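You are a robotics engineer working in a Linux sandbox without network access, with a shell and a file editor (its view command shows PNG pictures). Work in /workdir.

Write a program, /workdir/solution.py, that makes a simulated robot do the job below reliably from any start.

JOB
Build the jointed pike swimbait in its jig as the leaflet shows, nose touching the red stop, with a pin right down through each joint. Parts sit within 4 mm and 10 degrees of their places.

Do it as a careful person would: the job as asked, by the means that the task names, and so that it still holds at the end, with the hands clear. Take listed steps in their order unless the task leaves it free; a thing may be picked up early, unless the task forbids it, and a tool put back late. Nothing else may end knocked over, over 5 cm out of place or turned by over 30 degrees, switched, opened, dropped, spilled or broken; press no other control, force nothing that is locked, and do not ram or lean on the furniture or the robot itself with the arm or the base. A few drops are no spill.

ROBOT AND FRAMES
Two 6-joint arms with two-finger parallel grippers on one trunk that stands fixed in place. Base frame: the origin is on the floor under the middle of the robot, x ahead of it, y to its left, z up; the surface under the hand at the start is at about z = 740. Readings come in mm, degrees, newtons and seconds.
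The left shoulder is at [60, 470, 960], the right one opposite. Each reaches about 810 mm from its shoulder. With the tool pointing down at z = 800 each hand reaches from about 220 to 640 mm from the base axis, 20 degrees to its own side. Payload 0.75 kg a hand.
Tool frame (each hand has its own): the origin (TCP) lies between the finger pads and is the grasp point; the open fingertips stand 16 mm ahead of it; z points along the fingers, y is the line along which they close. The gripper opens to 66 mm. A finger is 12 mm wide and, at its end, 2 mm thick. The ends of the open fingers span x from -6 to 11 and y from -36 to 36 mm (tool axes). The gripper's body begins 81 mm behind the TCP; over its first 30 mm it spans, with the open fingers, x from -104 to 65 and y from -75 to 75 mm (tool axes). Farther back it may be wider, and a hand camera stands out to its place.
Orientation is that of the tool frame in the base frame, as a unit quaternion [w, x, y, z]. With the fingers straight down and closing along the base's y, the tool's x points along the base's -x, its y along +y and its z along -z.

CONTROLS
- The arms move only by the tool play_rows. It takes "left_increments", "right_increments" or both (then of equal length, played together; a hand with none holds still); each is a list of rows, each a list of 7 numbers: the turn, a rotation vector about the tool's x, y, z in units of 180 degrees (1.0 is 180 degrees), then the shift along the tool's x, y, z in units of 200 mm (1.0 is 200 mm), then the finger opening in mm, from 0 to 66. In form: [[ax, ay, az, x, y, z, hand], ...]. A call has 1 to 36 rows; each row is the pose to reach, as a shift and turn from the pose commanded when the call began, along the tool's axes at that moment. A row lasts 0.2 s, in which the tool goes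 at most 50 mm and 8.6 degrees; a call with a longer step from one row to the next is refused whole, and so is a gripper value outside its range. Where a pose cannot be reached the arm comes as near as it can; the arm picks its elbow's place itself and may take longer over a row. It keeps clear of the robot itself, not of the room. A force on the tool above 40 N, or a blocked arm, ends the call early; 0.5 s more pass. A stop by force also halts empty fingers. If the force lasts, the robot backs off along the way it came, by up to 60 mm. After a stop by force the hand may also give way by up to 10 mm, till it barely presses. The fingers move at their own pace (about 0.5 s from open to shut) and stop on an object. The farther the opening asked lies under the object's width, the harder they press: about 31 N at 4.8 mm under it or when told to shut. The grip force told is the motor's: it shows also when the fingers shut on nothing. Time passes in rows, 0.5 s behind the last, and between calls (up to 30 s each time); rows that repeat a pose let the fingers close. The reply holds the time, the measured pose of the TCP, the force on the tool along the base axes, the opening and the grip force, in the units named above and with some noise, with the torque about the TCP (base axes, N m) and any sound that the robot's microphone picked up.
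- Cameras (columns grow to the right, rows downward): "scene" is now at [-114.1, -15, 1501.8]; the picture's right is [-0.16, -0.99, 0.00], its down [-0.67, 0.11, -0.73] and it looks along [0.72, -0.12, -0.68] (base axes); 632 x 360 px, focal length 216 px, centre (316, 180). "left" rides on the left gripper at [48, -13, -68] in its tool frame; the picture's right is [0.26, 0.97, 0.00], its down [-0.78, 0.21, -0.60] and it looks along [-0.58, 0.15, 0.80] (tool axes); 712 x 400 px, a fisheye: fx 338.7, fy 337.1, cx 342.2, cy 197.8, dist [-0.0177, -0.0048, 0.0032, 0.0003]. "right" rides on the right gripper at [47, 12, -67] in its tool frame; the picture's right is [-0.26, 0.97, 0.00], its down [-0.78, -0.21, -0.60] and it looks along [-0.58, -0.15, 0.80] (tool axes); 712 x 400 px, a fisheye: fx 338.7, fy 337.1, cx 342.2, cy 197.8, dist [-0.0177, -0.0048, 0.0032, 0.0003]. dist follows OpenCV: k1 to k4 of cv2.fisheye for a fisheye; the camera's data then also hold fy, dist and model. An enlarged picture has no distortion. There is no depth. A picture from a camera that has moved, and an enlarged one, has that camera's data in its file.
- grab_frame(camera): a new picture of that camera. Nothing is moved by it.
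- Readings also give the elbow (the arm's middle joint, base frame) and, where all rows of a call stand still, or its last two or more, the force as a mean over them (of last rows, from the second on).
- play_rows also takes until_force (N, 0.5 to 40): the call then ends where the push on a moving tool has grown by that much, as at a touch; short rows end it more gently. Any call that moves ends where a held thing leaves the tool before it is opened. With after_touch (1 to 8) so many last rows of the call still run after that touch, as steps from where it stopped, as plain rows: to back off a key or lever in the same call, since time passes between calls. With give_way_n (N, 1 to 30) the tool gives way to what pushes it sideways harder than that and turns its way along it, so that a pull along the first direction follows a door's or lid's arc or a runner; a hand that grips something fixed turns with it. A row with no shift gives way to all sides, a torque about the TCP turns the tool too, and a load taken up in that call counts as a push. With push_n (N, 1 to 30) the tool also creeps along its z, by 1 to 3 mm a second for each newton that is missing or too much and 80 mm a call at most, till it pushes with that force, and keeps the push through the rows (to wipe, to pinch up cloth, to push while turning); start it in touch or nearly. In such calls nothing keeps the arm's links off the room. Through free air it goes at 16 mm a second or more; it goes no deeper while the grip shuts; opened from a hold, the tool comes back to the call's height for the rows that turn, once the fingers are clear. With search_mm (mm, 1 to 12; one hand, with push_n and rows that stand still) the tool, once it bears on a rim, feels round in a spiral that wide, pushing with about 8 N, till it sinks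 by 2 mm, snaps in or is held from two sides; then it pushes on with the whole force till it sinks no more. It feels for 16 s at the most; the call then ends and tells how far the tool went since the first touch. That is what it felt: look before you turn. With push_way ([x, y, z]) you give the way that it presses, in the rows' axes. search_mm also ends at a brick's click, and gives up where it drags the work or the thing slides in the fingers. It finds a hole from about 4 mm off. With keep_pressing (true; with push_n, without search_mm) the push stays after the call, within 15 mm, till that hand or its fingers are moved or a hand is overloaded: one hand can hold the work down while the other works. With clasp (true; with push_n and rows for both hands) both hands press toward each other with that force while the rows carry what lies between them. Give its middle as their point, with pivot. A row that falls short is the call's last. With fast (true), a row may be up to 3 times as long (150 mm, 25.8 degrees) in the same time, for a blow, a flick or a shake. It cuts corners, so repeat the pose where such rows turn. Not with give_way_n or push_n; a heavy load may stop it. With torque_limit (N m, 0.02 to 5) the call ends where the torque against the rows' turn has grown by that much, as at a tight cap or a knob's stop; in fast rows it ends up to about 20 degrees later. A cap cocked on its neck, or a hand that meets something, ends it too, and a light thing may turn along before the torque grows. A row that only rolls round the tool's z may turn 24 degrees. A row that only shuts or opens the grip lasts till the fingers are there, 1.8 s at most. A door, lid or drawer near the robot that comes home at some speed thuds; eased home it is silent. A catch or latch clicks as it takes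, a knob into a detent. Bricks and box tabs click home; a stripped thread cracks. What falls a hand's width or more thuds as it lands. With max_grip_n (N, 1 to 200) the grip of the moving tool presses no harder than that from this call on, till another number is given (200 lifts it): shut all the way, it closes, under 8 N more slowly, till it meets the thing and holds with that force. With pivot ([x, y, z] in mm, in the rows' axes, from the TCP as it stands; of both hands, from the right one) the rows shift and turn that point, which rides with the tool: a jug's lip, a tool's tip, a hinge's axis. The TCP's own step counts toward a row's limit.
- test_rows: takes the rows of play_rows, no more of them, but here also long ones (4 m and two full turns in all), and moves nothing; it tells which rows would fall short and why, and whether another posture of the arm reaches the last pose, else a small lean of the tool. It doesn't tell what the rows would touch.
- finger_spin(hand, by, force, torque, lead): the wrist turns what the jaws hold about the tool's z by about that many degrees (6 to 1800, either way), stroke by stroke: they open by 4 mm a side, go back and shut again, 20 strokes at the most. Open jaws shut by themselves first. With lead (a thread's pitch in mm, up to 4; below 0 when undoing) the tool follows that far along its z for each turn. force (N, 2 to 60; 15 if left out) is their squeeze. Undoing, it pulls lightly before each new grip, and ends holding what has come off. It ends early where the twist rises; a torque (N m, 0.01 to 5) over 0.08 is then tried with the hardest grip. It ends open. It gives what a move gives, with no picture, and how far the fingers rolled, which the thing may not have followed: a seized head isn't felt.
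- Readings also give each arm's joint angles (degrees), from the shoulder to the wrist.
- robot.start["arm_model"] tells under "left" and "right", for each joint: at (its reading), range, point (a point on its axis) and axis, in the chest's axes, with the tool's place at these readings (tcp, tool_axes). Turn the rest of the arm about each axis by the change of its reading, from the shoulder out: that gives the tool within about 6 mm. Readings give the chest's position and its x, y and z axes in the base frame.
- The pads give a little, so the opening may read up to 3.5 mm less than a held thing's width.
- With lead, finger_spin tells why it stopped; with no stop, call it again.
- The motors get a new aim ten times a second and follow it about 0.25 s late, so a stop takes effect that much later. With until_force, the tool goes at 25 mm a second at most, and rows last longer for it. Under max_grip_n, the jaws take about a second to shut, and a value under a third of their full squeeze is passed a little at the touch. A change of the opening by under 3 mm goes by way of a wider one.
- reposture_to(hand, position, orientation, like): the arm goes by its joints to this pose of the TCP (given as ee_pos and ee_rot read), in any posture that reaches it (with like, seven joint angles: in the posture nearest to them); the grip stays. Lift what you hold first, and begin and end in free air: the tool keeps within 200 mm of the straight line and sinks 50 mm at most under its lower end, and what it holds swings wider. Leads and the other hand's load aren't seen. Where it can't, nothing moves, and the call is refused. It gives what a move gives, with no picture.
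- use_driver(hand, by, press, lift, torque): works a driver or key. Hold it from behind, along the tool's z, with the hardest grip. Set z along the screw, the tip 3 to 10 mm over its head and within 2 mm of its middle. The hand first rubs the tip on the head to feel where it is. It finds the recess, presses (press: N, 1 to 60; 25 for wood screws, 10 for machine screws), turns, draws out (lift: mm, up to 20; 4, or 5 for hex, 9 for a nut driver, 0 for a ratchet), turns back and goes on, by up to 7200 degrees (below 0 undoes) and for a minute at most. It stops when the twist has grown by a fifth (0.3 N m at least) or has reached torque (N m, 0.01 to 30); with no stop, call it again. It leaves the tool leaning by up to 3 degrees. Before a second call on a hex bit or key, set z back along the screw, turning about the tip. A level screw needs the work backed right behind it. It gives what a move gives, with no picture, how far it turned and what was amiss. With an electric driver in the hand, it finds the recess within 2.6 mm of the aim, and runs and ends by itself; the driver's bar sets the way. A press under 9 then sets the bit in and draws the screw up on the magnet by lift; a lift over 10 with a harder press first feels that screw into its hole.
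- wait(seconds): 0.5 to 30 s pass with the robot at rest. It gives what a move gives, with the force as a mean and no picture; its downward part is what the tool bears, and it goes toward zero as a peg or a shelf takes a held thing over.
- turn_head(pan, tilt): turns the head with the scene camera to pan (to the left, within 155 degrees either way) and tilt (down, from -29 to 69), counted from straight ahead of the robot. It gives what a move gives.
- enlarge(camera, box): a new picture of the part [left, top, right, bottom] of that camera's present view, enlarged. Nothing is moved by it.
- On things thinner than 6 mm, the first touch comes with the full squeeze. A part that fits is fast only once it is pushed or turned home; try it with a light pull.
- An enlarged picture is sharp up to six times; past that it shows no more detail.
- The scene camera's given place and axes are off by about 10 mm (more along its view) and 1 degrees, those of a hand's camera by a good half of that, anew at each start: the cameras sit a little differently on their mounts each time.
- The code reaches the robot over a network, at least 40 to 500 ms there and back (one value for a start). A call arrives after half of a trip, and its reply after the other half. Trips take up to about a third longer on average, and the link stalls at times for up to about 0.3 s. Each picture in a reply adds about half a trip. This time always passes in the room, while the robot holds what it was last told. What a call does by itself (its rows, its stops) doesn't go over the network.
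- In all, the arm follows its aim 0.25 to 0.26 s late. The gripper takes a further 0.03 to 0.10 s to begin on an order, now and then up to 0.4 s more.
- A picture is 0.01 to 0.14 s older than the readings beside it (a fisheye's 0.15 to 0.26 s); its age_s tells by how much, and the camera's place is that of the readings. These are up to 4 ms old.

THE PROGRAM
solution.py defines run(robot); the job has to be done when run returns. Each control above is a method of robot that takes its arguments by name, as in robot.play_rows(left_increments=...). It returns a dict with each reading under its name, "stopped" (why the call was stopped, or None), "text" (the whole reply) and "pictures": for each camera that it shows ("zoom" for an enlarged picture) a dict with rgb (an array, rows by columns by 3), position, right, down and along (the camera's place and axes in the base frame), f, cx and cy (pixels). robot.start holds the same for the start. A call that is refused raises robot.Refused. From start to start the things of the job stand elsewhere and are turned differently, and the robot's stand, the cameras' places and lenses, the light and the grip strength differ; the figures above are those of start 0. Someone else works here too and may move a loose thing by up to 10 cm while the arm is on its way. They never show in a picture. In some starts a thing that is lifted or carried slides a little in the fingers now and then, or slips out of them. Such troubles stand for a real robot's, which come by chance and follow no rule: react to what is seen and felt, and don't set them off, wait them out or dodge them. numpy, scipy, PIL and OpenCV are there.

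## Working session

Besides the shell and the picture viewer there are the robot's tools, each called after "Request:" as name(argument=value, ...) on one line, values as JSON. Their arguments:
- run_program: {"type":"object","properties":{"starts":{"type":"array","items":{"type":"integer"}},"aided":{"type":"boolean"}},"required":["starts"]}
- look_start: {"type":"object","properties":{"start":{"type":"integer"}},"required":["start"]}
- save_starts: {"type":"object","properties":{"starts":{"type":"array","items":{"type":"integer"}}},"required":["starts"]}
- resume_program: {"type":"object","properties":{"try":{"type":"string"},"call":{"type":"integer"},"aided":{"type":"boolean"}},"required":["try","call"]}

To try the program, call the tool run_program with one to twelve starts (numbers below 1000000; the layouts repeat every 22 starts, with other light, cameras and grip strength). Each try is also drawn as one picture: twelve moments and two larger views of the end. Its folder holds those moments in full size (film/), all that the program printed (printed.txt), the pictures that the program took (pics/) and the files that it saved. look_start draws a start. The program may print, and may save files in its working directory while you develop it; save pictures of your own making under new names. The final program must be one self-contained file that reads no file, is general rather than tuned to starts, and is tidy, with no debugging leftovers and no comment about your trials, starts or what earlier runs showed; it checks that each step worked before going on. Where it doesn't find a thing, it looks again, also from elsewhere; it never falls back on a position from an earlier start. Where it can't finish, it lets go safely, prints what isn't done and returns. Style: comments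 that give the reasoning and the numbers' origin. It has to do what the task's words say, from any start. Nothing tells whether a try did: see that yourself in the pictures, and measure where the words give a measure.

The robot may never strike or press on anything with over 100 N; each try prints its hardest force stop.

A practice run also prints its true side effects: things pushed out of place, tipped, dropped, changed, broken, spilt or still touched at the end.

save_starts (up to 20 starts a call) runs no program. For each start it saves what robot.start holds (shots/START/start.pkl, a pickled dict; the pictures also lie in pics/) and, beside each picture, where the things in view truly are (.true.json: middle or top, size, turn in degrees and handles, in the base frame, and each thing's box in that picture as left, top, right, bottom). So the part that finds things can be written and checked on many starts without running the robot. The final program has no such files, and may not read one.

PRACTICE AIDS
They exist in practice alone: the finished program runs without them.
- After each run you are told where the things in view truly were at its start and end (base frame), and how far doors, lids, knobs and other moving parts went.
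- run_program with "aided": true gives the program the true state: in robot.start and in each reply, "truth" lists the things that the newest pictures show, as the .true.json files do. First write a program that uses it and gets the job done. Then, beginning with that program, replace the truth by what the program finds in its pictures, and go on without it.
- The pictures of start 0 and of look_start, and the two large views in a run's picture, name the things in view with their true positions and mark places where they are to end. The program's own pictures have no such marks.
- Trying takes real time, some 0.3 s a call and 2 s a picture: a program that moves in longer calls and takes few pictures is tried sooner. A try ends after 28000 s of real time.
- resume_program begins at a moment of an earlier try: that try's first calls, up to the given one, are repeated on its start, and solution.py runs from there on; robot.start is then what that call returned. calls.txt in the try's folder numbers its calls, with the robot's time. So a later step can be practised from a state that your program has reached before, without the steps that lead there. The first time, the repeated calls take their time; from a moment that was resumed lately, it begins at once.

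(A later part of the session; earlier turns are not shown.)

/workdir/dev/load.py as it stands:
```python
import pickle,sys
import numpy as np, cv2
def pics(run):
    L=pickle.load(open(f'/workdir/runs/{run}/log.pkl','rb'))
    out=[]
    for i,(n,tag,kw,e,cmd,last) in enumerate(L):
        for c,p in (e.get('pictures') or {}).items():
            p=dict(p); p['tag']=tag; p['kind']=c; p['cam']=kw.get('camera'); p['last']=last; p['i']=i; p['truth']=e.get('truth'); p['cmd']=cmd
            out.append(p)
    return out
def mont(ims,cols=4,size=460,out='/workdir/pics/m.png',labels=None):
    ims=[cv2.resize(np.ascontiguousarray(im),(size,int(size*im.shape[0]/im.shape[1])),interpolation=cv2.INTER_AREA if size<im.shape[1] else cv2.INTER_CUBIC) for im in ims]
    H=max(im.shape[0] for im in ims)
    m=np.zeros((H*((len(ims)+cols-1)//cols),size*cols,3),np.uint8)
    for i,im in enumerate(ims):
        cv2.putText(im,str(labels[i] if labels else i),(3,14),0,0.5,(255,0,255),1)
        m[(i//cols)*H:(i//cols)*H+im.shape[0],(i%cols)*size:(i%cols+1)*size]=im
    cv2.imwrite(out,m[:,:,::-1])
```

View /workdir/pics/m.png

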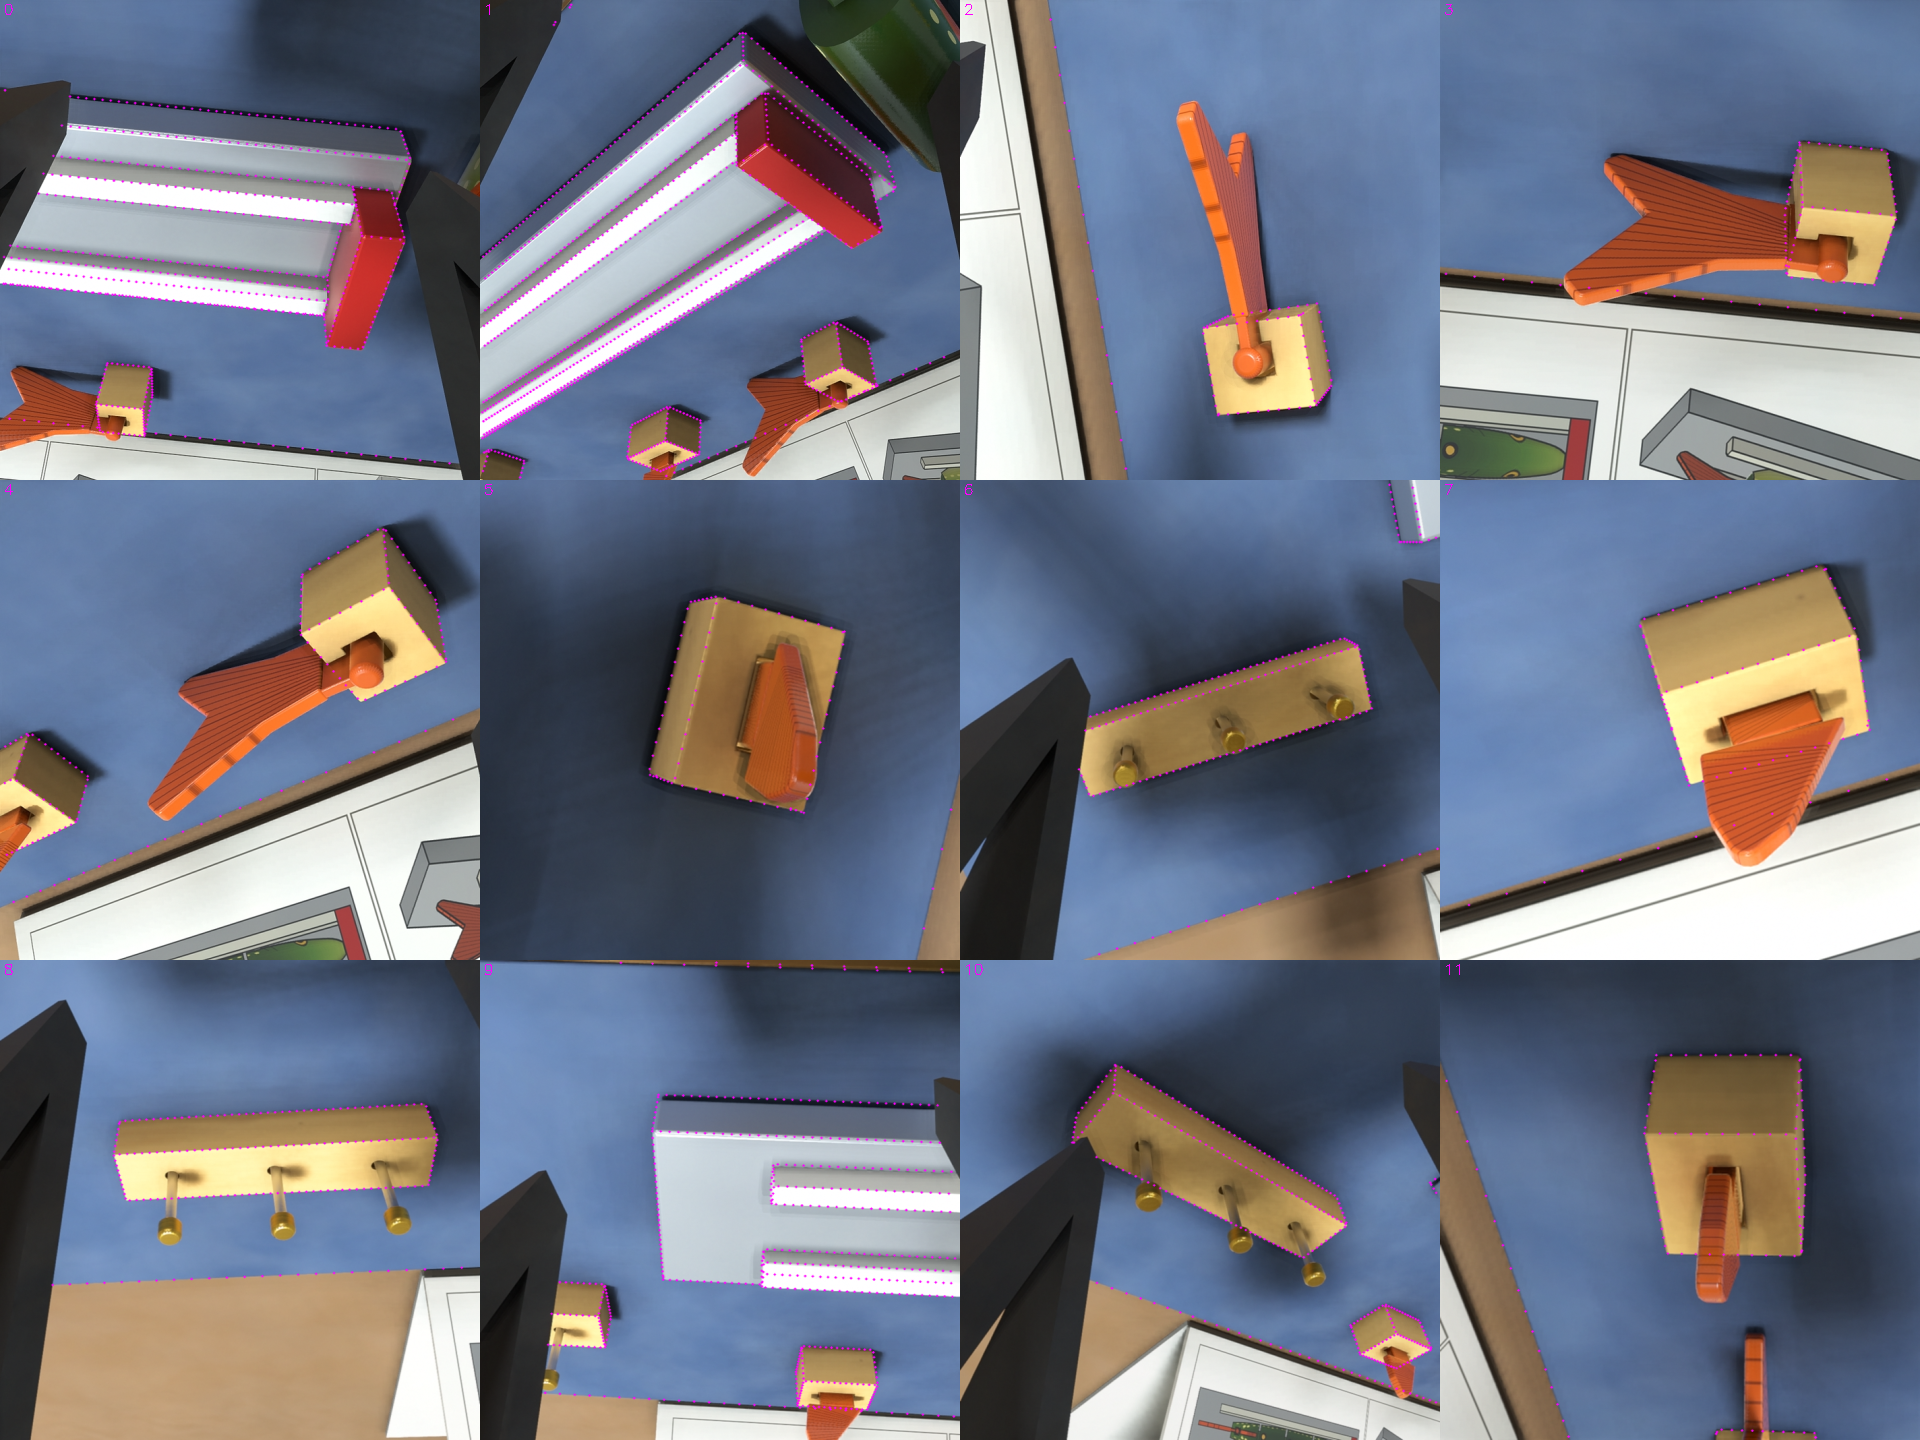

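```bash
cd /workdir && ls -la . src dev && cat src/a_geometry.py src/b_shape.py
```

```text
.:
total 52
drwxr-xr-x  8 agent agent 4096 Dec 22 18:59 .
drwxr-xr-x 22 root  root  4096 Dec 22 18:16 ..
drwxr-xr-x  2 agent agent 4096 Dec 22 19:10 dev
drwxr-xr-x  2 agent agent 4096 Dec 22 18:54 pics
drwxr-xr-x 14 agent agent 4096 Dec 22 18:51 runs
drwxr-xr-x 22 agent agent 4096 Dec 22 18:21 shots
-rw-r--r--  1 agent agent 8608 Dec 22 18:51 solution.py
drwxr-xr-x  2 agent agent 4096 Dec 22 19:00 src
drwxr-xr-x  3 agent agent 4096 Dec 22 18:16 start0
-rw-r--r--  1 agent agent  565 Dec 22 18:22 tr.py

dev:
total 104
drwxr-xr-x 2 agent agent 4096 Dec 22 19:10 .
drwxr-xr-x 8 agent agent 4096 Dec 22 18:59 ..
-rw-r--r-- 1 agent agent  604 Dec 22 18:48 a5.py
-rw-r--r-- 1 agent agent  960 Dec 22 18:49 a5b.py
-rw-r--r-- 1 agent agent 7967 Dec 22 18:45 base.py
-rw-r--r-- 1 agent agent  589 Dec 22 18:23 e1.py
-rw-r--r-- 1 agent agent 1121 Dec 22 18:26 e2.py
-rw-r--r-- 1 agent agent 1070 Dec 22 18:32 e3.py
-rw-r--r-- 1 agent agent 1365 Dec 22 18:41 e4.py
-rw-r--r-- 1 agent agent  947 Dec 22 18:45 e5.py
-rw-r--r-- 1 agent agent  641 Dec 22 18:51 e6.py
-rw-r--r-- 1 agent agent 1749 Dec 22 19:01 f1.py
-rw-r--r-- 1 agent agent 1004 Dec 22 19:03 f2.py
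-rw-r--r-- 1 agent agent 1975 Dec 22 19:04 f3.py
-rw-r--r-- 1 agent agent 2369 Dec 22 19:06 f4.py
-rw-r--r-- 1 agent agent 1524 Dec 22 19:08 f5.py
-rw-r--r-- 1 agent agent 4690 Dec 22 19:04 lib.py
-rw-r--r-- 1 agent agent  989 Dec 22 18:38 load.py
-rw-r--r-- 1 agent agent  676 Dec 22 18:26 mont.py
-rw-r--r-- 1 agent agent 2127 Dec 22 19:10 params.json
-rw-r--r-- 1 agent agent 1085 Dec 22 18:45 plot.py
-rw-r--r-- 1 agent agent 5630 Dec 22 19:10 poses005.pkl
-rw-r--r-- 1 agent agent 3060 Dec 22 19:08 shapes_p.py

src:
total 36
drwxr-xr-x 2 agent agent  4096 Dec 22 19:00 .
drwxr-xr-x 8 agent agent  4096 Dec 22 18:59 ..
-rw-r--r-- 1 agent agent  1906 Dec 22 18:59 a_geometry.py
-rw-r--r-- 1 agent agent  8266 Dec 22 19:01 b_shape.py
-rw-r--r-- 1 agent agent 10480 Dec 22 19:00 d_vision.py
import itertools

import cv2
import numpy as np
from scipy.spatial import ConvexHull
from scipy.spatial.transform import Rotation

# ---------------------------------------------------------------------------------------------
# Poses are 4 x 4 matrices; lengths are mm, angles degrees unless they are rotation vectors.
# ---------------------------------------------------------------------------------------------

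X, Y, Z = np.eye(3)


def pose(place=(0, 0, 0), axes=np.eye(3)):
    result = np.eye(4)
    result[:3, :3], result[:3, 3] = axes, place
    return result


def spin(vector):
    return Rotation.from_rotvec(vector).as_matrix()


def turn(axis, degrees):
    """The rotation about a unit axis, as a 3 x 3 matrix."""
    x, y, z = axis
    cross = np.array([[0, -z, y], [z, 0, -x], [-y, x, 0]])
    angle = np.radians(degrees)
    return np.eye(3) + np.sin(angle) * cross + (1 - np.cos(angle)) * cross @ cross


def rotation_vector(matrix):
    return Rotation.from_matrix(matrix[:3, :3]).as_rotvec()


def angle_between(a, b):
    cosine = (np.sum(a[:3, :3] * b[:3, :3]) - 1) / 2
    return np.degrees(np.arccos(np.clip(cosine, -1, 1)))


def inverse(frame):
    return pose(-frame[:3, :3].T @ frame[:3, 3], frame[:3, :3].T)


def carry(frame, points):
    return np.asarray(points, float) @ frame[:3, :3].T + frame[:3, 3]


def shifted(frame, offset):
    return pose(frame[:3, 3] + offset, frame[:3, :3])


def turned_about(frame, rotation, centre):
    return pose(centre + rotation @ (frame[:3, 3] - centre), rotation @ frame[:3, :3])


def blend(a, b, share):
    axes = a[:3, :3] @ spin(share * rotation_vector(a[:3, :3].T @ b[:3, :3]))
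    return pose(a[:3, 3] + share * (b[:3, 3] - a[:3, 3]), axes)


def norm(vectors):
    return np.linalg.norm(vectors, axis=-1)


def unit(vectors):
    vectors = np.asarray(vectors, float)
    return vectors / (norm(vectors)[..., None] + 1e-12)


# ---------------------------------------------------------------------------------------------
# Shapes: convex solids less convex cuts. A shape tells which of its edges a camera sees.
# ---------------------------------------------------------------------------------------------


def planes_of(points):
    """The faces of the points' hull as rows [normal, offset]; inside, every row gives < 0."""
    planes = ConvexHull(np.reshape(points, (-1, 3))).equations
    return planes[np.unique(planes.round(4) + 0.0, axis=0, return_index=True)[1]]


def span(planes, starts, ends):
    """The shares of the way from start to end at which each line enters and leaves a solid."""
    first = starts @ planes[:, :3].T + planes[:, 3]
    fall = first - (ends @ planes[:, :3].T + planes[:, 3])
    share = first / np.where(np.abs(fall) < 1e-9, 1e-9, fall)
    inward = fall > -1e-9
    return np.where(inward, share, 0).max(1), np.where(inward, 1, share).min(1)


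def circle(u, v, radius, corners=24):
    angles = np.linspace(0, 2 * np.pi, corners, endpoint=False)
    return np.c_[u + radius * np.cos(angles), v + radius * np.sin(angles)]


def rectangle(u0, u1, v0, v1):
    return np.array([[u0, v0], [u1, v0], [u1, v1], [u0, v1]], float)


def ring(outline, axis, level):
    """A flat outline, given in the two other coordinates, set at a level of an axis (0 to 2)."""
    return np.insert(np.asarray(outline, float), axis, level, axis=1)


class Shape:
    SKIN = 0.25  # mm by which solids shrink in the test of sight, so that an edge can't hide itself

    def __init__(self, spacing=1.0):
        self.spacing = spacing
        self.solids, self.cuts, self.skins, self.corners = [], [], [], []
        self.edges = np.zeros((0, 6))

    def dots(self, line, closed):
        """Evenly spaced points on a polyline, each with the line's direction there."""
        line = np.vstack([line, line[:1]]) if closed else np.asarray(line, float)
        run = np.r_[0, np.cumsum(norm(np.diff(line, axis=0)))]
        count = max(1, int(round(run[-1] / self.spacing)))
        at = (np.arange(count) + 0.5) * run[-1] / count
        piece = np.searchsorted(run, at) - 1
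        along = unit(line[piece + 1] - line[piece])
        return np.c_[line[piece] + along * (at - run[piece])[:, None], along]

    def add_edge(self, line, closed=False):
        self.edges = np.vstack([self.edges, self.dots(line, closed)])

    def add_solid(self, points):
        self.solids.append(planes_of(points))
        self.corners.append(np.reshape(points, (-1, 3)))

    def block(self, near, far):
        """A convex solid with sharp edges between two rings."""
        self.add_solid([near, far])
        self.add_edge(near, True)
        self.add_edge(far, True)
        for a, b in zip(near, far):
            self.add_edge([a, b])

    def prism(self, outline, axis, low, high):
        self.block(ring(outline, axis, low), ring(outline, axis, high))

    def box(self, x0, x1, y0, y1, z0, z1):
        self.prism(rectangle(x0, x1, y0, y1), 2, z0, z1)

    def loft(self, rings, rims=(0, -1)):
        """A convex solid with a smooth skin over some rings; those in rims are sharp edges."""
        rings = np.asarray(rings, float)
        self.add_solid(rings)
        for index in rims:
            self.add_edge(rings[index], True)
        for a, b in zip(rings[:-1], rings[1:]):
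            count = max(1, int(round(norm(b - a).mean() / self.spacing)))
            points = a + (b - a) * ((np.arange(count) + 0.5) / count)[:, None, None]
            normals = unit(np.cross(np.roll(points, -1, 1) - np.roll(points, 1, 1), b - a))
            self.skins.append(np.concatenate([points, normals], 2))

    def cut(self, outline, axis, low, high):
        """Takes a prism out of the solids given so far."""
        near, far = ring(outline, axis, low), ring(outline, axis, high)
        self.cuts.append(planes_of([near, far]))
        self.add_edge(near, True)
        self.add_edge(far, True)
        self.add_rims(self.dots(near, True), far[0] - near[0])
        if len(outline) < 12:  # else it stands for a round hole
            for a, b, following in zip(near, far, np.roll(near, -1, 0)):
                self.add_edge([a, b])
                self.add_rims(self.dots([a, b], False), following - a)

    def add_rims(self, dots, sweep):
        """Adds the edges where a wall, swept from a line of dots, comes out through a solid's skin."""
        starts = [dots[:, :3] + step * dots[:, 3:] for step in (-0.05, 0.05)]
        for solid in self.solids:
            (enter0, leave0), (enter1, leave1) = (span(solid, s, s + sweep) for s in starts)
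            for share0, share1 in ((enter0, enter1), (leave0, leave1)):
                a, b = starts[0] + share0[:, None] * sweep, starts[1] + share1[:, None] * sweep
                hit = (enter0 < leave0) & (enter1 < leave1) & (share0 > 0) & (share0 < 1) & (norm(b - a) < 0.15)
                self.edges = np.vstack([self.edges, np.c_[(a + b) / 2, unit(b - a)][hit]])

    @staticmethod
    def depth_in(pieces, points):
        """How deep each point lies in any of the convex pieces; outside it is negative."""
        depth = np.full(points.shape[:-1], -np.inf)
        for planes in pieces:
            depth = np.maximum(depth, -(points @ planes[:, :3].T + planes[:, 3]).max(-1))
        return depth

    def holds(self, points):
        return (self.depth_in(self.solids, points) > -1e-3) & (self.depth_in(self.cuts, points) < 0)

    def done(self):
        """Drops the seams: round a true edge, the part fills neither all, half nor none of a circle."""
        along = self.edges[:, 3:]
        first = unit(np.cross(along, [0.31, 0.57, 0.76]))
        round_it = circle(0, 0, 0.35, 20)
        probes = (self.edges[:, None, :3] + round_it[:, :1] * first[:, None]
                  + round_it[:, 1:] * np.cross(along, first)[:, None])
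        filled = self.holds(probes).sum(1)
        self.edges = self.edges[(filled > 1) & (filled < 19) & (abs(filled - 10) > 1)]
        self.corners = np.vstack(self.corners)
        self.low, self.high = self.corners.min(0), self.corners.max(0)
        self.centre = (self.low + self.high) / 2
        self.radius = norm(self.corners - self.centre).max()
        return self

    def hides(self, points, eye):
        """Whether the shape lies between each point and the eye."""
        hidden = np.zeros(len(points), bool)
        sight = eye - points
        nearest = np.clip(np.sum((self.centre - points) * sight, 1) / np.sum(sight ** 2, 1), 0, 1)
        close = norm(points + nearest[:, None] * sight - self.centre) < self.radius
        points, margin = points[close], np.array([0, 0, 0, self.SKIN])
        gaps = [span(cut - margin, points, eye[None]) for cut in self.cuts]
        for solid in self.solids:
            enter, leave = span(solid + margin, points, eye[None])
            for share in [enter] + [end for _, end in gaps]:
                blocked = (share >= enter) & (share < leave)
                for begin, end in gaps:
                    blocked &= (share < begin) | (share >= end)
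                hidden[close] |= blocked
        return hidden

    def outline(self, eye):
        """Points on edges and on the skins' horizons, each with the way across it as seen from the eye."""
        points, sight = [self.edges[:, :3]], unit(self.edges[:, :3] - eye)
        across = [np.cross(sight, self.edges[:, 3:])]
        for skin in self.skins:
            facing = np.sum((skin[..., :3] - eye) * skin[..., 3:], -1)
            following = np.roll(facing, -1, 1)
            flips = facing * following < 0
            share = (facing[flips] / (facing[flips] - following[flips]))[:, None]
            horizon = skin[flips] * (1 - share) + np.roll(skin, -1, 1)[flips] * share
            horizon = horizon[self.depth_in(self.cuts, horizon[:, :3]) < 0]
            points.append(horizon[:, :3])
            across.append(horizon[:, 3:])
        points, across = np.vstack(points), np.vstack(across)
        # An edge that points at the eye has no direction in the picture.
        clear = norm(across) > 0.25
        points, across = points[clear], unit(across[clear])
        seen = ~self.hides(points, eye)
        return points[seen], across[seen]
```

```bash
cd /workdir && cat src/d_vision.py && cat dev/lib.py dev/shapes_p.py && cat dev/params.json
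```

```text
# ---------------------------------------------------------------------------------------------
# Vision: things and cameras are moved till the shapes' outlines lie on the pictures' edges.
# ---------------------------------------------------------------------------------------------


def slack(place, angle):
    """How far a pose may be off: mm along and degrees about the room's axes, one number or three each."""
    return np.r_[np.ones(3) * place, np.radians(np.ones(3) * angle)]


class Thing:
    def __init__(self, shape, frame, name=''):
        self.shape, self.pose, self.name = shape, frame, name

    @property
    def centre(self):
        return carry(self.pose, self.shape.centre)

    def hides(self, points, eye):
        back = inverse(self.pose)
        return self.shape.hides(carry(back, points), carry(back, eye))


class View:
    """A picture with its lens. The pose's axes are the picture's right, down and along."""

    def __init__(self, picture):
        self.rgb = np.asarray(picture['rgb'], np.uint8)
        self.size = np.array(self.rgb.shape[1::-1])
        self.focal = np.array([picture['f'], picture.get('fy') or picture['f']], float)
        self.middle = np.array([picture['cx'], picture['cy']], float) - 0.5
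        self.bend = picture['dist'] if picture.get('model') == 'fisheye' else None
        axes = np.array([picture['right'], picture['down'], picture['along']], float).T
        self.pose = pose(picture['position'], Rotation.from_matrix(axes).as_matrix())
        self.riders = []  # (shape, pose in the camera's frame) of what is fixed to the camera
        # In logarithms a shadow changes the brightness alone, and a colour cast shifts all alike.
        red, green, blue = np.log(self.rgb.astype(np.float32) + 10).transpose(2, 0, 1)
        self.pyramid = [np.dstack([0.25 * (red + green + blue), green - red, (red + green) / 2 - blue])]

    @property
    def centre(self):
        return self.pose[:3, 3]

    def pixels(self, points):
        local = (points - self.centre) @ self.pose[:3, :3]
        if self.bend is None:
            return self.focal * local[..., :2] / np.maximum(local[..., 2:], 1e-3) + self.middle
        off_axis = norm(local[..., :2])[..., None] + 1e-9
        angle = np.arctan2(off_axis, local[..., 2:])
        angle = angle * (1 + sum(k * angle ** (2 * i + 2) for i, k in enumerate(self.bend)))
        return self.focal * angle * local[..., :2] / off_axis + self.middle

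    def rays(self, pixels):
        flat = (np.asarray(pixels, float) - self.middle) / self.focal
        if self.bend is None:
            local = unit(np.concatenate([flat, np.ones_like(flat[..., :1])], -1))
        else:
            angle = bent = norm(flat)[..., None]
            for _ in range(5):
                angle = bent / (1 + sum(k * angle ** (2 * i + 2) for i, k in enumerate(self.bend)))
            local = np.concatenate([unit(flat) * np.sin(angle), np.cos(angle)], -1)
        return local @ self.pose[:3, :3].T

    def on_level(self, pixels, height):
        rays = self.rays(pixels)
        return self.centre + rays * (height - self.centre[2]) / rays[..., 2:]

    def shows(self, points, border=3):
        pixels = self.pixels(points)
        return np.all((pixels > border) & (pixels < self.size - 1 - border), -1)

    def level(self, index):
        while len(self.pyramid) <= index:
            self.pyramid.append(cv2.pyrDown(self.pyramid[-1]))
        return self.pyramid[index]

    def outline(self, thing, others=()):
        """The thing's outline as far as this picture shows it: points and the ways across them."""
        points, across = thing.shape.outline(carry(inverse(thing.pose), self.centre))
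        points, across = carry(thing.pose, points), across @ thing.pose[:3, :3].T
        seen = self.shows(points)
        for other in [*others, *(Thing(shape, self.pose @ at) for shape, at in self.riders)]:
            if other is not thing and seen.any():
                seen[seen] = ~other.hides(points[seen], self.centre)
        return points[seen], across[seen]

    def edges_near(self, points, across, index, count=8):
        """Looks across an outline in a picture halved index times. Gives the mm in a pixel at each
        point, and for each pixel up to count away where an edge peaks and how sure it is (0 to 1)."""
        middle = self.pixels(points)
        way = self.pixels(points + 0.1 * across) - middle
        pixel_mm = 0.1 * 2 ** index / norm(way)
        steps = np.arange(-count - 2, count + 3)
        line = middle[:, None] / 2 ** index + steps[:, None] * unit(way)[:, None]
        beside = unit(way)[:, None, ::-1] * [1, -1]
        colours = sum(cv2.remap(self.level(index), np.float32(line + k * beside), None, cv2.INTER_LINEAR,
                                borderMode=cv2.BORDER_REPLICATE) for k in (-1, 0, 1)) / 3
        change = norm(colours[:, 2:] - colours[:, :-2])
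        before, here, after = change[:, :-2], change[:, 1:-1], change[:, 2:]
        peak = (here >= before) & (here > after)
        offsets = steps[2:-2] + peak * 0.5 * (after - before) / (2 * here - before - after + 1e-9)
        # A step of 0.1 in the logarithm is a faint edge; grain stays well below that.
        return pixel_mm, offsets, peak * here ** 2 / (here ** 2 + 0.1 ** 2)

    def pixel_mm(self, point):
        return norm(point - self.centre) / self.focal[0]

    def match(self, thing, others=(), within=0.35):
        """The share of the thing's visible outline that has an edge within so many mm, and its length."""
        points, across = self.outline(thing, others)
        if len(points) < 5:
            return 0.0, 0.0
        index = max(0, int(np.log2(within / self.pixel_mm(points.mean(0)) / 1.5)))
        pixel_mm, offsets, sure = self.edges_near(points, across, index, 5)
        width = np.maximum(within / pixel_mm, 0.8)[:, None]
        return (sure * np.exp(-0.5 * (offsets / width) ** 2)).max(1).mean(), len(points) * thing.shape.spacing


def fit(views, things, free, reach, obstacles=()):
    """Moves the things and views that are keys of free, each held near its first pose by its slack,
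    so that the things' outlines lie on the edges of all views. reach is the first error in mm."""
    slots = {item: slice(6 * i, 6 * i + 6) for i, item in enumerate(free)}
    stiffness = np.concatenate([1 / np.square(give) for give in free.values()])
    moved = np.zeros(len(stiffness))
    finest = min(view.pixel_mm(things[0].centre) for view in views)
    rounds = max(0, int(np.ceil(np.log2(reach / 4 / finest))))
    for halvings in [rounds, *range(rounds, -1, -1), 0]:
        rows, offsets, sure = [], [], []
        for view, thing in itertools.product(views, things):
            points, across = view.outline(thing, [*things, *obstacles])
            if len(points) < 5:
                continue
            index = max(0, int(round(np.log2(finest * 2 ** halvings / view.pixel_mm(points.mean(0))))))
            pixel_mm, offset, certainty = view.edges_near(points, across, index)
            row = np.zeros((len(points), len(moved)))
            for item, sign in ((thing, 1), (view, -1)):
                if item in slots:
                    row[:, slots[item]] = sign * np.c_[across, np.cross(points - item.centre, across)]
            rows.append(row / pixel_mm[:, None])
            offsets.append(offset)
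            sure.append(certainty)
        if not rows:
            return
        rows, offsets, sure = np.vstack(rows), np.vstack(offsets), np.vstack(sure)
        step = np.zeros(len(moved))
        # Each point is drawn to the edges near it; the range narrows as the outline settles.
        for width in np.geomspace(3.5, 1.2, 10):
            pull = sure * np.exp(-0.5 * ((offsets - (rows @ step)[:, None]) / width) ** 2)
            total = pull.sum(1)
            aim = (pull * offsets).sum(1) / (total + 1e-9)
            weighted = rows.T * (total / (total + 0.3) / (2 * width) ** 2)
            step = np.linalg.solve(weighted @ rows + np.diag(stiffness), weighted @ aim - stiffness * moved)
        moved += step
        for item, slot in slots.items():
            item.pose = shifted(turned_about(item.pose, spin(step[slot][3:]), item.centre), step[slot][:3])


def edge_field(view, index):
    """The picture's edges as two channels, cos and sin of twice their angle, so that either sign counts."""
    picture = view.level(index)
    dx, dy = (cv2.Sobel(picture, cv2.CV_32F, *order, scale=0.25) for order in ((1, 0), (0, 1)))
    xx, yy, xy = (dx * dx).sum(2), (dy * dy).sum(2), (dx * dy).sum(2)
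    return cv2.GaussianBlur(np.dstack([xx - yy, 2 * xy]) / (xx + yy + 0.15 ** 2)[..., None], (0, 0), 0.8)


def slide(view, things, reach, obstacles=(), rolls=(0,), scales=(1,)):
    """Slides, rolls and scales the things' outline over the picture, up to reach mm. Gives the
    motion in the room, as a pose, that takes them to the best place, and its score."""
    points, across = map(np.vstack, zip(*(view.outline(t, [*things, *obstacles]) for t in things)))
    if len(points) < 5:
        return np.eye(4), 0.0
    centre = points.mean(0)
    grain = max(0.5, norm(points - centre).mean() / 30)
    index = max(0, int(round(np.log2(grain / view.pixel_mm(centre)))))
    margin = int(reach / view.pixel_mm(centre) / 2 ** index) + 1
    field, sight = edge_field(view, index), unit(centre - view.centre)
    best = (-np.inf, None, None)
    for roll, scale in itertools.product(rolls, scales):
        motion = shifted(turned_about(np.eye(4), turn(sight, roll), centre), (centre - view.centre) * (1 / scale - 1))
        pixels = view.pixels(carry(motion, points))
        u, v = unit(view.pixels(carry(motion, points + 0.1 * across)) - pixels).T
        cells = np.round(pixels / 2 ** index).astype(int)
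        low, high = cells.min(0), cells.max(0) + 1
        stamp = np.zeros((*(high - low)[::-1], 2), np.float32)
        np.add.at(stamp, tuple((cells - low).T[::-1]), np.c_[u * u - v * v, 2 * u * v])
        window = cv2.warpAffine(field, np.c_[np.eye(2), margin - low], tuple(int(n) for n in high - low + 2 * margin))
        _, score, _, at = cv2.minMaxLoc(cv2.matchTemplate(window, stamp, cv2.TM_CCORR))
        if score > best[0]:
            best = (score, motion, (np.array(at) - margin) * 2 ** index)
    score, motion, offset = best
    swing = spin(np.cross(sight, view.rays(view.pixels(centre) + offset)))
    return turned_about(motion, swing, view.centre), score / len(points)

import sys, pickle, json, time, os
sys.path.insert(0, '/workdir/dev')
from load import pics, mont
import glob
for f in sorted(glob.glob('/workdir/src/[a-d]_*.py')):
    exec(compile(open(f).read(), f, 'exec'))
exec(open('/workdir/dev/shapes_p.py').read())
np.set_printoptions(precision=2, suppress=True, linewidth=200)
def overlay(view, things, obstacles=(), crop=None, scale=1, margin=25):
    pts = [view.pixels(view.outline(t, [*things, *obstacles])[0]) for t in things]
    im = view.rgb
    lo = np.zeros(2, int)
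    if crop:
        a = np.vstack(pts if crop is True else pts[:crop])
        if len(a) > 3:
            c = (a.min(0)+a.max(0))/2; r = (a.max(0)-a.min(0)).max()/2+margin
            lo = (c-r).astype(int); n = int(2*r)
            im = cv2.warpAffine(im, np.c_[np.eye(2), -lo], (n, n)); scale = 712/n
    im = cv2.resize(im, None, fx=scale, fy=scale, interpolation=cv2.INTER_CUBIC)
    for k, p in enumerate(pts):
        for u, v in (p-lo+0.5)*scale-0.5:
            cv2.circle(im, (int(u*8), int(v*8)), 10, [(255, 0, 255), (0, 255, 255), (255, 255, 0), (255, 0, 0), (0, 255, 0), (255,128,0)][k % 6], -1, cv2.LINE_AA, 3)
    return im
def fingers_simple(view, pic, h):
    from scipy.spatial.transform import Rotation as Rot
    q = pic['last'][h+'_ee_rot']; T = pose(pic['last'][h+'_ee_pos'], Rot.from_quat([q[1], q[2], q[3], q[0]]).as_matrix())
    return T
def fit_shape(build, p, keys, views, things_of, free_of, rounds=3, prior=1.0, index=1, width=1.5, verbose=True):
    """views: list; things_of(view)-> thing whose shape is replaced; alternates with linearised joint solve"""
    from scipy.spatial import cKDTree
    p0 = dict(p)
    for it in range(rounds):
        cache = {}
        def built(v):
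            key = getattr(v, 'key', None)
            if key not in cache:
                bb = build if key is None else (lambda q: build(q, key))
                cache[key] = bb(p), [bb(dict(p, **{k: p[k]+0.1})) for k in keys]
            return cache[key]
        N = len(keys); H = np.zeros((N, N)); g = np.zeros(N); tot = 0; n = 0
        for v in views:
            t, obst = things_of(v); shape, shapes = built(v); t.shape = shape
            if hasattr(v, 'given'): v.pose = pose(v.centre, v.given[:3, :3])
            fit([v], [t], free_of(v), 0.6 if not hasattr(v, 'given') else 2, obst)
            pts, ac = v.outline(t, obst)
            mm, off, sure = v.edges_near(pts, ac, index)
            pull = sure*np.exp(-0.5*(off/width)**2); total = pull.sum(1); aim = (pull*off).sum(1)/(total+1e-9)*mm
            w = total/(total+0.3)/(mm*2)**2
            J = np.zeros((len(pts), N)); sight = unit(pts-v.centre); along = np.cross(sight, ac)
            for j, s2 in enumerate(shapes):
                p2, a2 = s2.outline(carry(inverse(t.pose), v.centre)); p2 = carry(t.pose, p2); a2 = a2 @ t.pose[:3, :3].T
                d, i = cKDTree(p2).query(pts, k=4)
                cs = abs((a2[i]*ac[:, None]).sum(-1))
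                b = np.argmin(d+5*(1-cs), 1); r = np.arange(len(pts)); i = i[r, b]; d = d[r, b]
                m = a2[i]*np.sign((a2[i]*ac).sum(1))[:, None]+ac
                dd = ((p2[i]-pts)*unit(m)).sum(1)/0.1
                J[:, j] = np.where((d < 0.8*shape.spacing+0.3) & (abs(dd) < 3), dd, 0)
            A = np.c_[ac, np.cross(pts-t.centre, ac)]
            ga = 0; sl = slack(20, 5)
            if hasattr(v, 'given'):
                A = -np.c_[ac, np.cross(pts-v.centre, ac)]; sl = v.slack
                ga = -np.r_[v.centre-v.given[:3, 3], rotation_vector(v.pose@inverse(v.given))]/sl**2
            Haa = (A.T*w) @ A + np.diag(1/sl**2); Haj = (A.T*w) @ J
            K = np.linalg.solve(Haa, Haj)
            H += (J.T*w) @ J - Haj.T @ K; g += (J.T*w) @ aim - K.T @ ((A.T*w) @ aim + ga)
            tot += v.match(t, obst)[0]; n += 1
        cur = np.array([p[k]-p0[k] for k in keys])
        Hs = H+np.eye(N)/prior**2
        d = np.linalg.solve(Hs, g-cur/prior**2)
        d = np.clip(d*1.3, -1, 1)
        for k, x in zip(keys, d): p[k] += x
        if verbose: print('round', it, 'match %.3f' % (tot/n), 'step %.2f' % abs(d).max(), flush=True)
    sd = np.sqrt(np.diag(np.linalg.inv(Hs)))
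    print({k: (round(float(p[k]), 2), round(float(s), 2)) for k, s in zip(keys, sd)})
    return p
def load_params():
    return json.load(open('/workdir/dev/params.json')) if os.path.exists('/workdir/dev/params.json') else {}
def save_params(name, p):
    a = load_params(); a[name] = {k: round(float(v), 3) for k, v in p.items()}; json.dump(a, open('/workdir/dev/params.json', 'w'), indent=0)

def read_pose(r, h):
    q = r[h+'_ee_rot']; return pose(r[h+'_ee_pos'], Rotation.from_quat([q[1], q[2], q[3], q[0]]).as_matrix())
# parametric shapes for the offline fit
def oval(half, top, bottom, power=2.4, floor=0.0, n=48):
    a = np.linspace(0, 2*np.pi, n, endpoint=False)
    c, s = np.cos(a), np.sin(a)
    y = half*np.sign(c)*abs(c)**(2/power); z = (top+bottom)/2 + (top-bottom)/2*np.sign(s)*abs(s)**(2/power)
    return np.c_[y, np.maximum(z, floor)]
def segment(p, kind):
    s = Shape()
    st = []
    k = 0
    while f'a{k}' in p:
        st.append(ring(oval(p[f'a{k}'], p[f't{k}'], p[f'b{k}'], p['n']), 0, p[f'x{k}'])); k += 1
    s.loft(st); end = p[f'x{k-1}']
    if kind != 'head':
        w, t, r = p['tw'], p['tx'], p['tr']
        s.prism([[p['x0'], -w], [p['x0'], w], [t, w], [t, -w]], 2, p['tz0'], p['tz1'])
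        s.cut(circle(p['hx'], 0, p['hr']), 2, p['tz0']-1, p['tz1']+1)
    if kind != 'tail':
        s.cut(rectangle(p['fx'], end+1, p['fz0'], p['fz1']), 1, -20, 20)
        s.cut(circle(p['cx'], 0, p['cr']), 2, p['cz'], 50)
        s.cut(circle(p['cx'], 0, p['br']), 2, p['fz1'], p['cz'])
        s.cut(circle(p['cx'], 0, p['br2']), 2, 3, p['fz0'])
    else:
        s.cut(rectangle(p['dx0'], p['dx1'], -p['dw'], p['dw']), 2, p['dz'], 50)
        s.cut(rectangle(p['sx0'], p['sx1'], -p['sw'], p['sw']), 2, p['sz'], 50)
        s.cut(rectangle(p['sx1']-1, end+1, -p['lw'], p['lw']), 2, p['sz'], 50)
    return s.done()
def jig(p):
    # x along the fish from the stop's face, z from the plate's top
    s = Shape(2.5)
    s.box(p['x0'], p['x1'], -p['w'], p['w'], -p['h'], 0)
    s.box(p['sx0'], 0, -p['sw'], p['sw'], 0, p['sh'])
    for k in (-1, 1):
        s.prism([[k*p['ri'], 0], [k*p['ro'], 0], [k*p['ro'], p['rh']], [k*p['rc'], p['rh']], [k*p['ri'], p['rz']]], 0, 0, p['rx'])
    return s.done()
def fingers(p, w):
    s = Shape(1.0)
    for k in (-1, 1):
        def rg(z, xa, xb, i, t): return ring(rectangle(xa, xb, k*(w/2+i), k*(w/2+t)), 2, z)
        a = rg(p['z0'], p['xa0'], p['xb0'], p['i0'], p['t0']); b = rg(p['z1'], p['xa1'], p['xb1'], p['i1'], p['t1'])
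        s.add_solid([a, b])
        for u, v in zip(a, b): s.add_edge([u, v])
        s.add_edge(a[:2]); s.add_edge(a[1:3]); s.add_edge(a[2:])
        f = (p['z0']-p['zh'])/(p['z0']-p['z1']); yi = lambda f: k*(w/2+p['i0']+f*(p['i1']-p['i0']))
        for x in (p['ha'], p['hb']): s.add_edge([[p['hx'], yi(f), p['zh']], [x, yi(1), p['z1']]])
        s.add_solid([b, rg(-31, p['xa1']-2.5, p['xb1']+7, p['i1'], p['t1']+3), rg(-40, p['xa1']-5, p['xb1']+11, p['i1'], p['t1']+5), rg(-52, p['xa1']-6, p['xb1']+6, p['i1']+1, p['t1']+6)])
    e = s.edges.copy(); s.done(); s.edges = e
    return s
def bench(p):
    s = Shape(2.5)
    h = -p['h']
    s.box(p['x0'], p['x1'], -p['w'], p['w'], h, 0)
    s.box(p['sx0'], 0, -p['sw'], p['sw'], 0, p['sh'])
    for k in (-1, 1):
        s.prism([[k*p['ri'], 0], [k*p['ro'], 0], [k*p['ro'], p['rh']], [k*p['rc'], p['rh']], [k*p['ri'], p['rz']]], 0, 0, p['rx'])
    for n in 'ptd':
        s.box(p[n+'x0'], p[n+'x1'], p[n+'y0'], p[n+'y1'], h, p[n+'z'])
    s.spacing = 8
    s.box(p['bx0'], p['bx1'], p['by0'], p['by1'], h-p['bh'], h)
    return s.done()
{
"chest": {
"x0": 14.891,
"a0": 14.029,
"t0": 43.046,
"b0": -2.166,
"x1": 38.0,
"a1": 13.813,
"t1": 44.827,
"b1": -2.653,
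"x2": 62.0,
"a2": 14.0,
"t2": 45.156,
"b2": -2.191,
"n": 2.69,
"tw": 5.181,
"tx": 0.0,
"tr": 1.2,
"tz0": 13.089,
"tz1": 26.906,
"hx": 5.323,
"hr": 2.656,
"fx": 49.699,
"fz0": 12.069,
"fz1": 28.059,
"cx": 55.521,
"cr": 4.15,
"cz": 40.734,
"br": 2.059,
"br2": 2.014
},
"belly": {
"x0": 14.873,
"a0": 13.97,
"t0": 44.699,
"b0": -2.583,
"x1": 35.0,
"a1": 13.476,
"t1": 44.111,
"b1": -2.637,
"x2": 57.0,
"a2": 12.581,
"t2": 42.501,
"b2": -2.554,
"n": 2.701,
"tw": 5.199,
"tx": 0.0,
"tr": 1.2,
"tz0": 12.801,
"tz1": 26.714,
"hx": 5.322,
"hr": 2.645,
"fx": 44.747,
"fz0": 11.803,
"fz1": 27.737,
"cx": 50.503,
"cr": 4.14,
"cz": 40.424,
"br": 2.029,
"br2": 2.027
},
"head": {
"x0": 0.0,
"a0": 4.182,
"t0": 17.128,
"b0": 10.023,
"x1": 8.0,
"a1": 8.101,
"t1": 21.873,
"b1": 4.624,
"x2": 20.0,
"a2": 10.41,
"t2": 26.628,
"b2": 0.374,
"x3": 34.0,
"a3": 12.499,
"t3": 32.614,
"b3": -2.583,
"x4": 54.0,
"a4": 13.763,
"t4": 40.219,
"b4": -2.228,
"x5": 74.0,
"a5": 14.156,
"t5": 43.495,
"b5": -2.096,
"n": 2.621,
"fx": 61.632,
"fz0": 12.256,
"fz1": 28.304,
"cx": 67.489,
"cr": 4.152,
"cz": 41.048,
"br": 2.099,
"br2": 2.042
},
"jig": {
"x0": -14.322,
"x1": 270.626,
"w": 35.0,
"h": 15.247,
"sx0": -11.26,
"sw": 23.897,
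"sh": 21.911,
"ri": 15.203,
"ro": 24.131,
"rh": 8.995,
"rc": 13.735,
"rz": 6.544,
"rx": 235.369
},
"finger": {
"z0": 17.077,
"xa0": -2.42,
"xb0": 7.713,
"i0": 0.013,
"t0": 0.996,
"z1": -24.0,
"xa1": -17.185,
"xb1": 15.451,
"i1": 4.073,
"t1": 20.049,
"zh": -1.353,
"hx": 1.173,
"ha": -7.212,
"hb": 5.879
},
"bench": {
"x0": -13.828,
"x1": 271.98,
"w": 35.0,
"h": 16.767,
"sx0": -11.376,
"sw": 23.908,
"sh": 21.602,
"ri": 14.929,
"ro": 24.264,
"rh": 9.006,
"rc": 16.778,
"rz": 5.541,
"rx": 237.047,
"px0": 299.225,
"px1": 405.359,
"py0": 63.082,
"py1": 87.378,
"pz": -1.097,
"tx0": 64.188,
"tx1": 85.103,
"ty0": 103.554,
"ty1": 127.49,
"tz": 4.61,
"dx0": 180.924,
"dx1": 213.116,
"dy0": 103.461,
"dy1": 127.442,
"dz": 0.692,
"bx0": -212.942,
"bx1": 467.05,
"by0": -75.551,
"by1": 165.229,
"bh": 1.511
}
}
```

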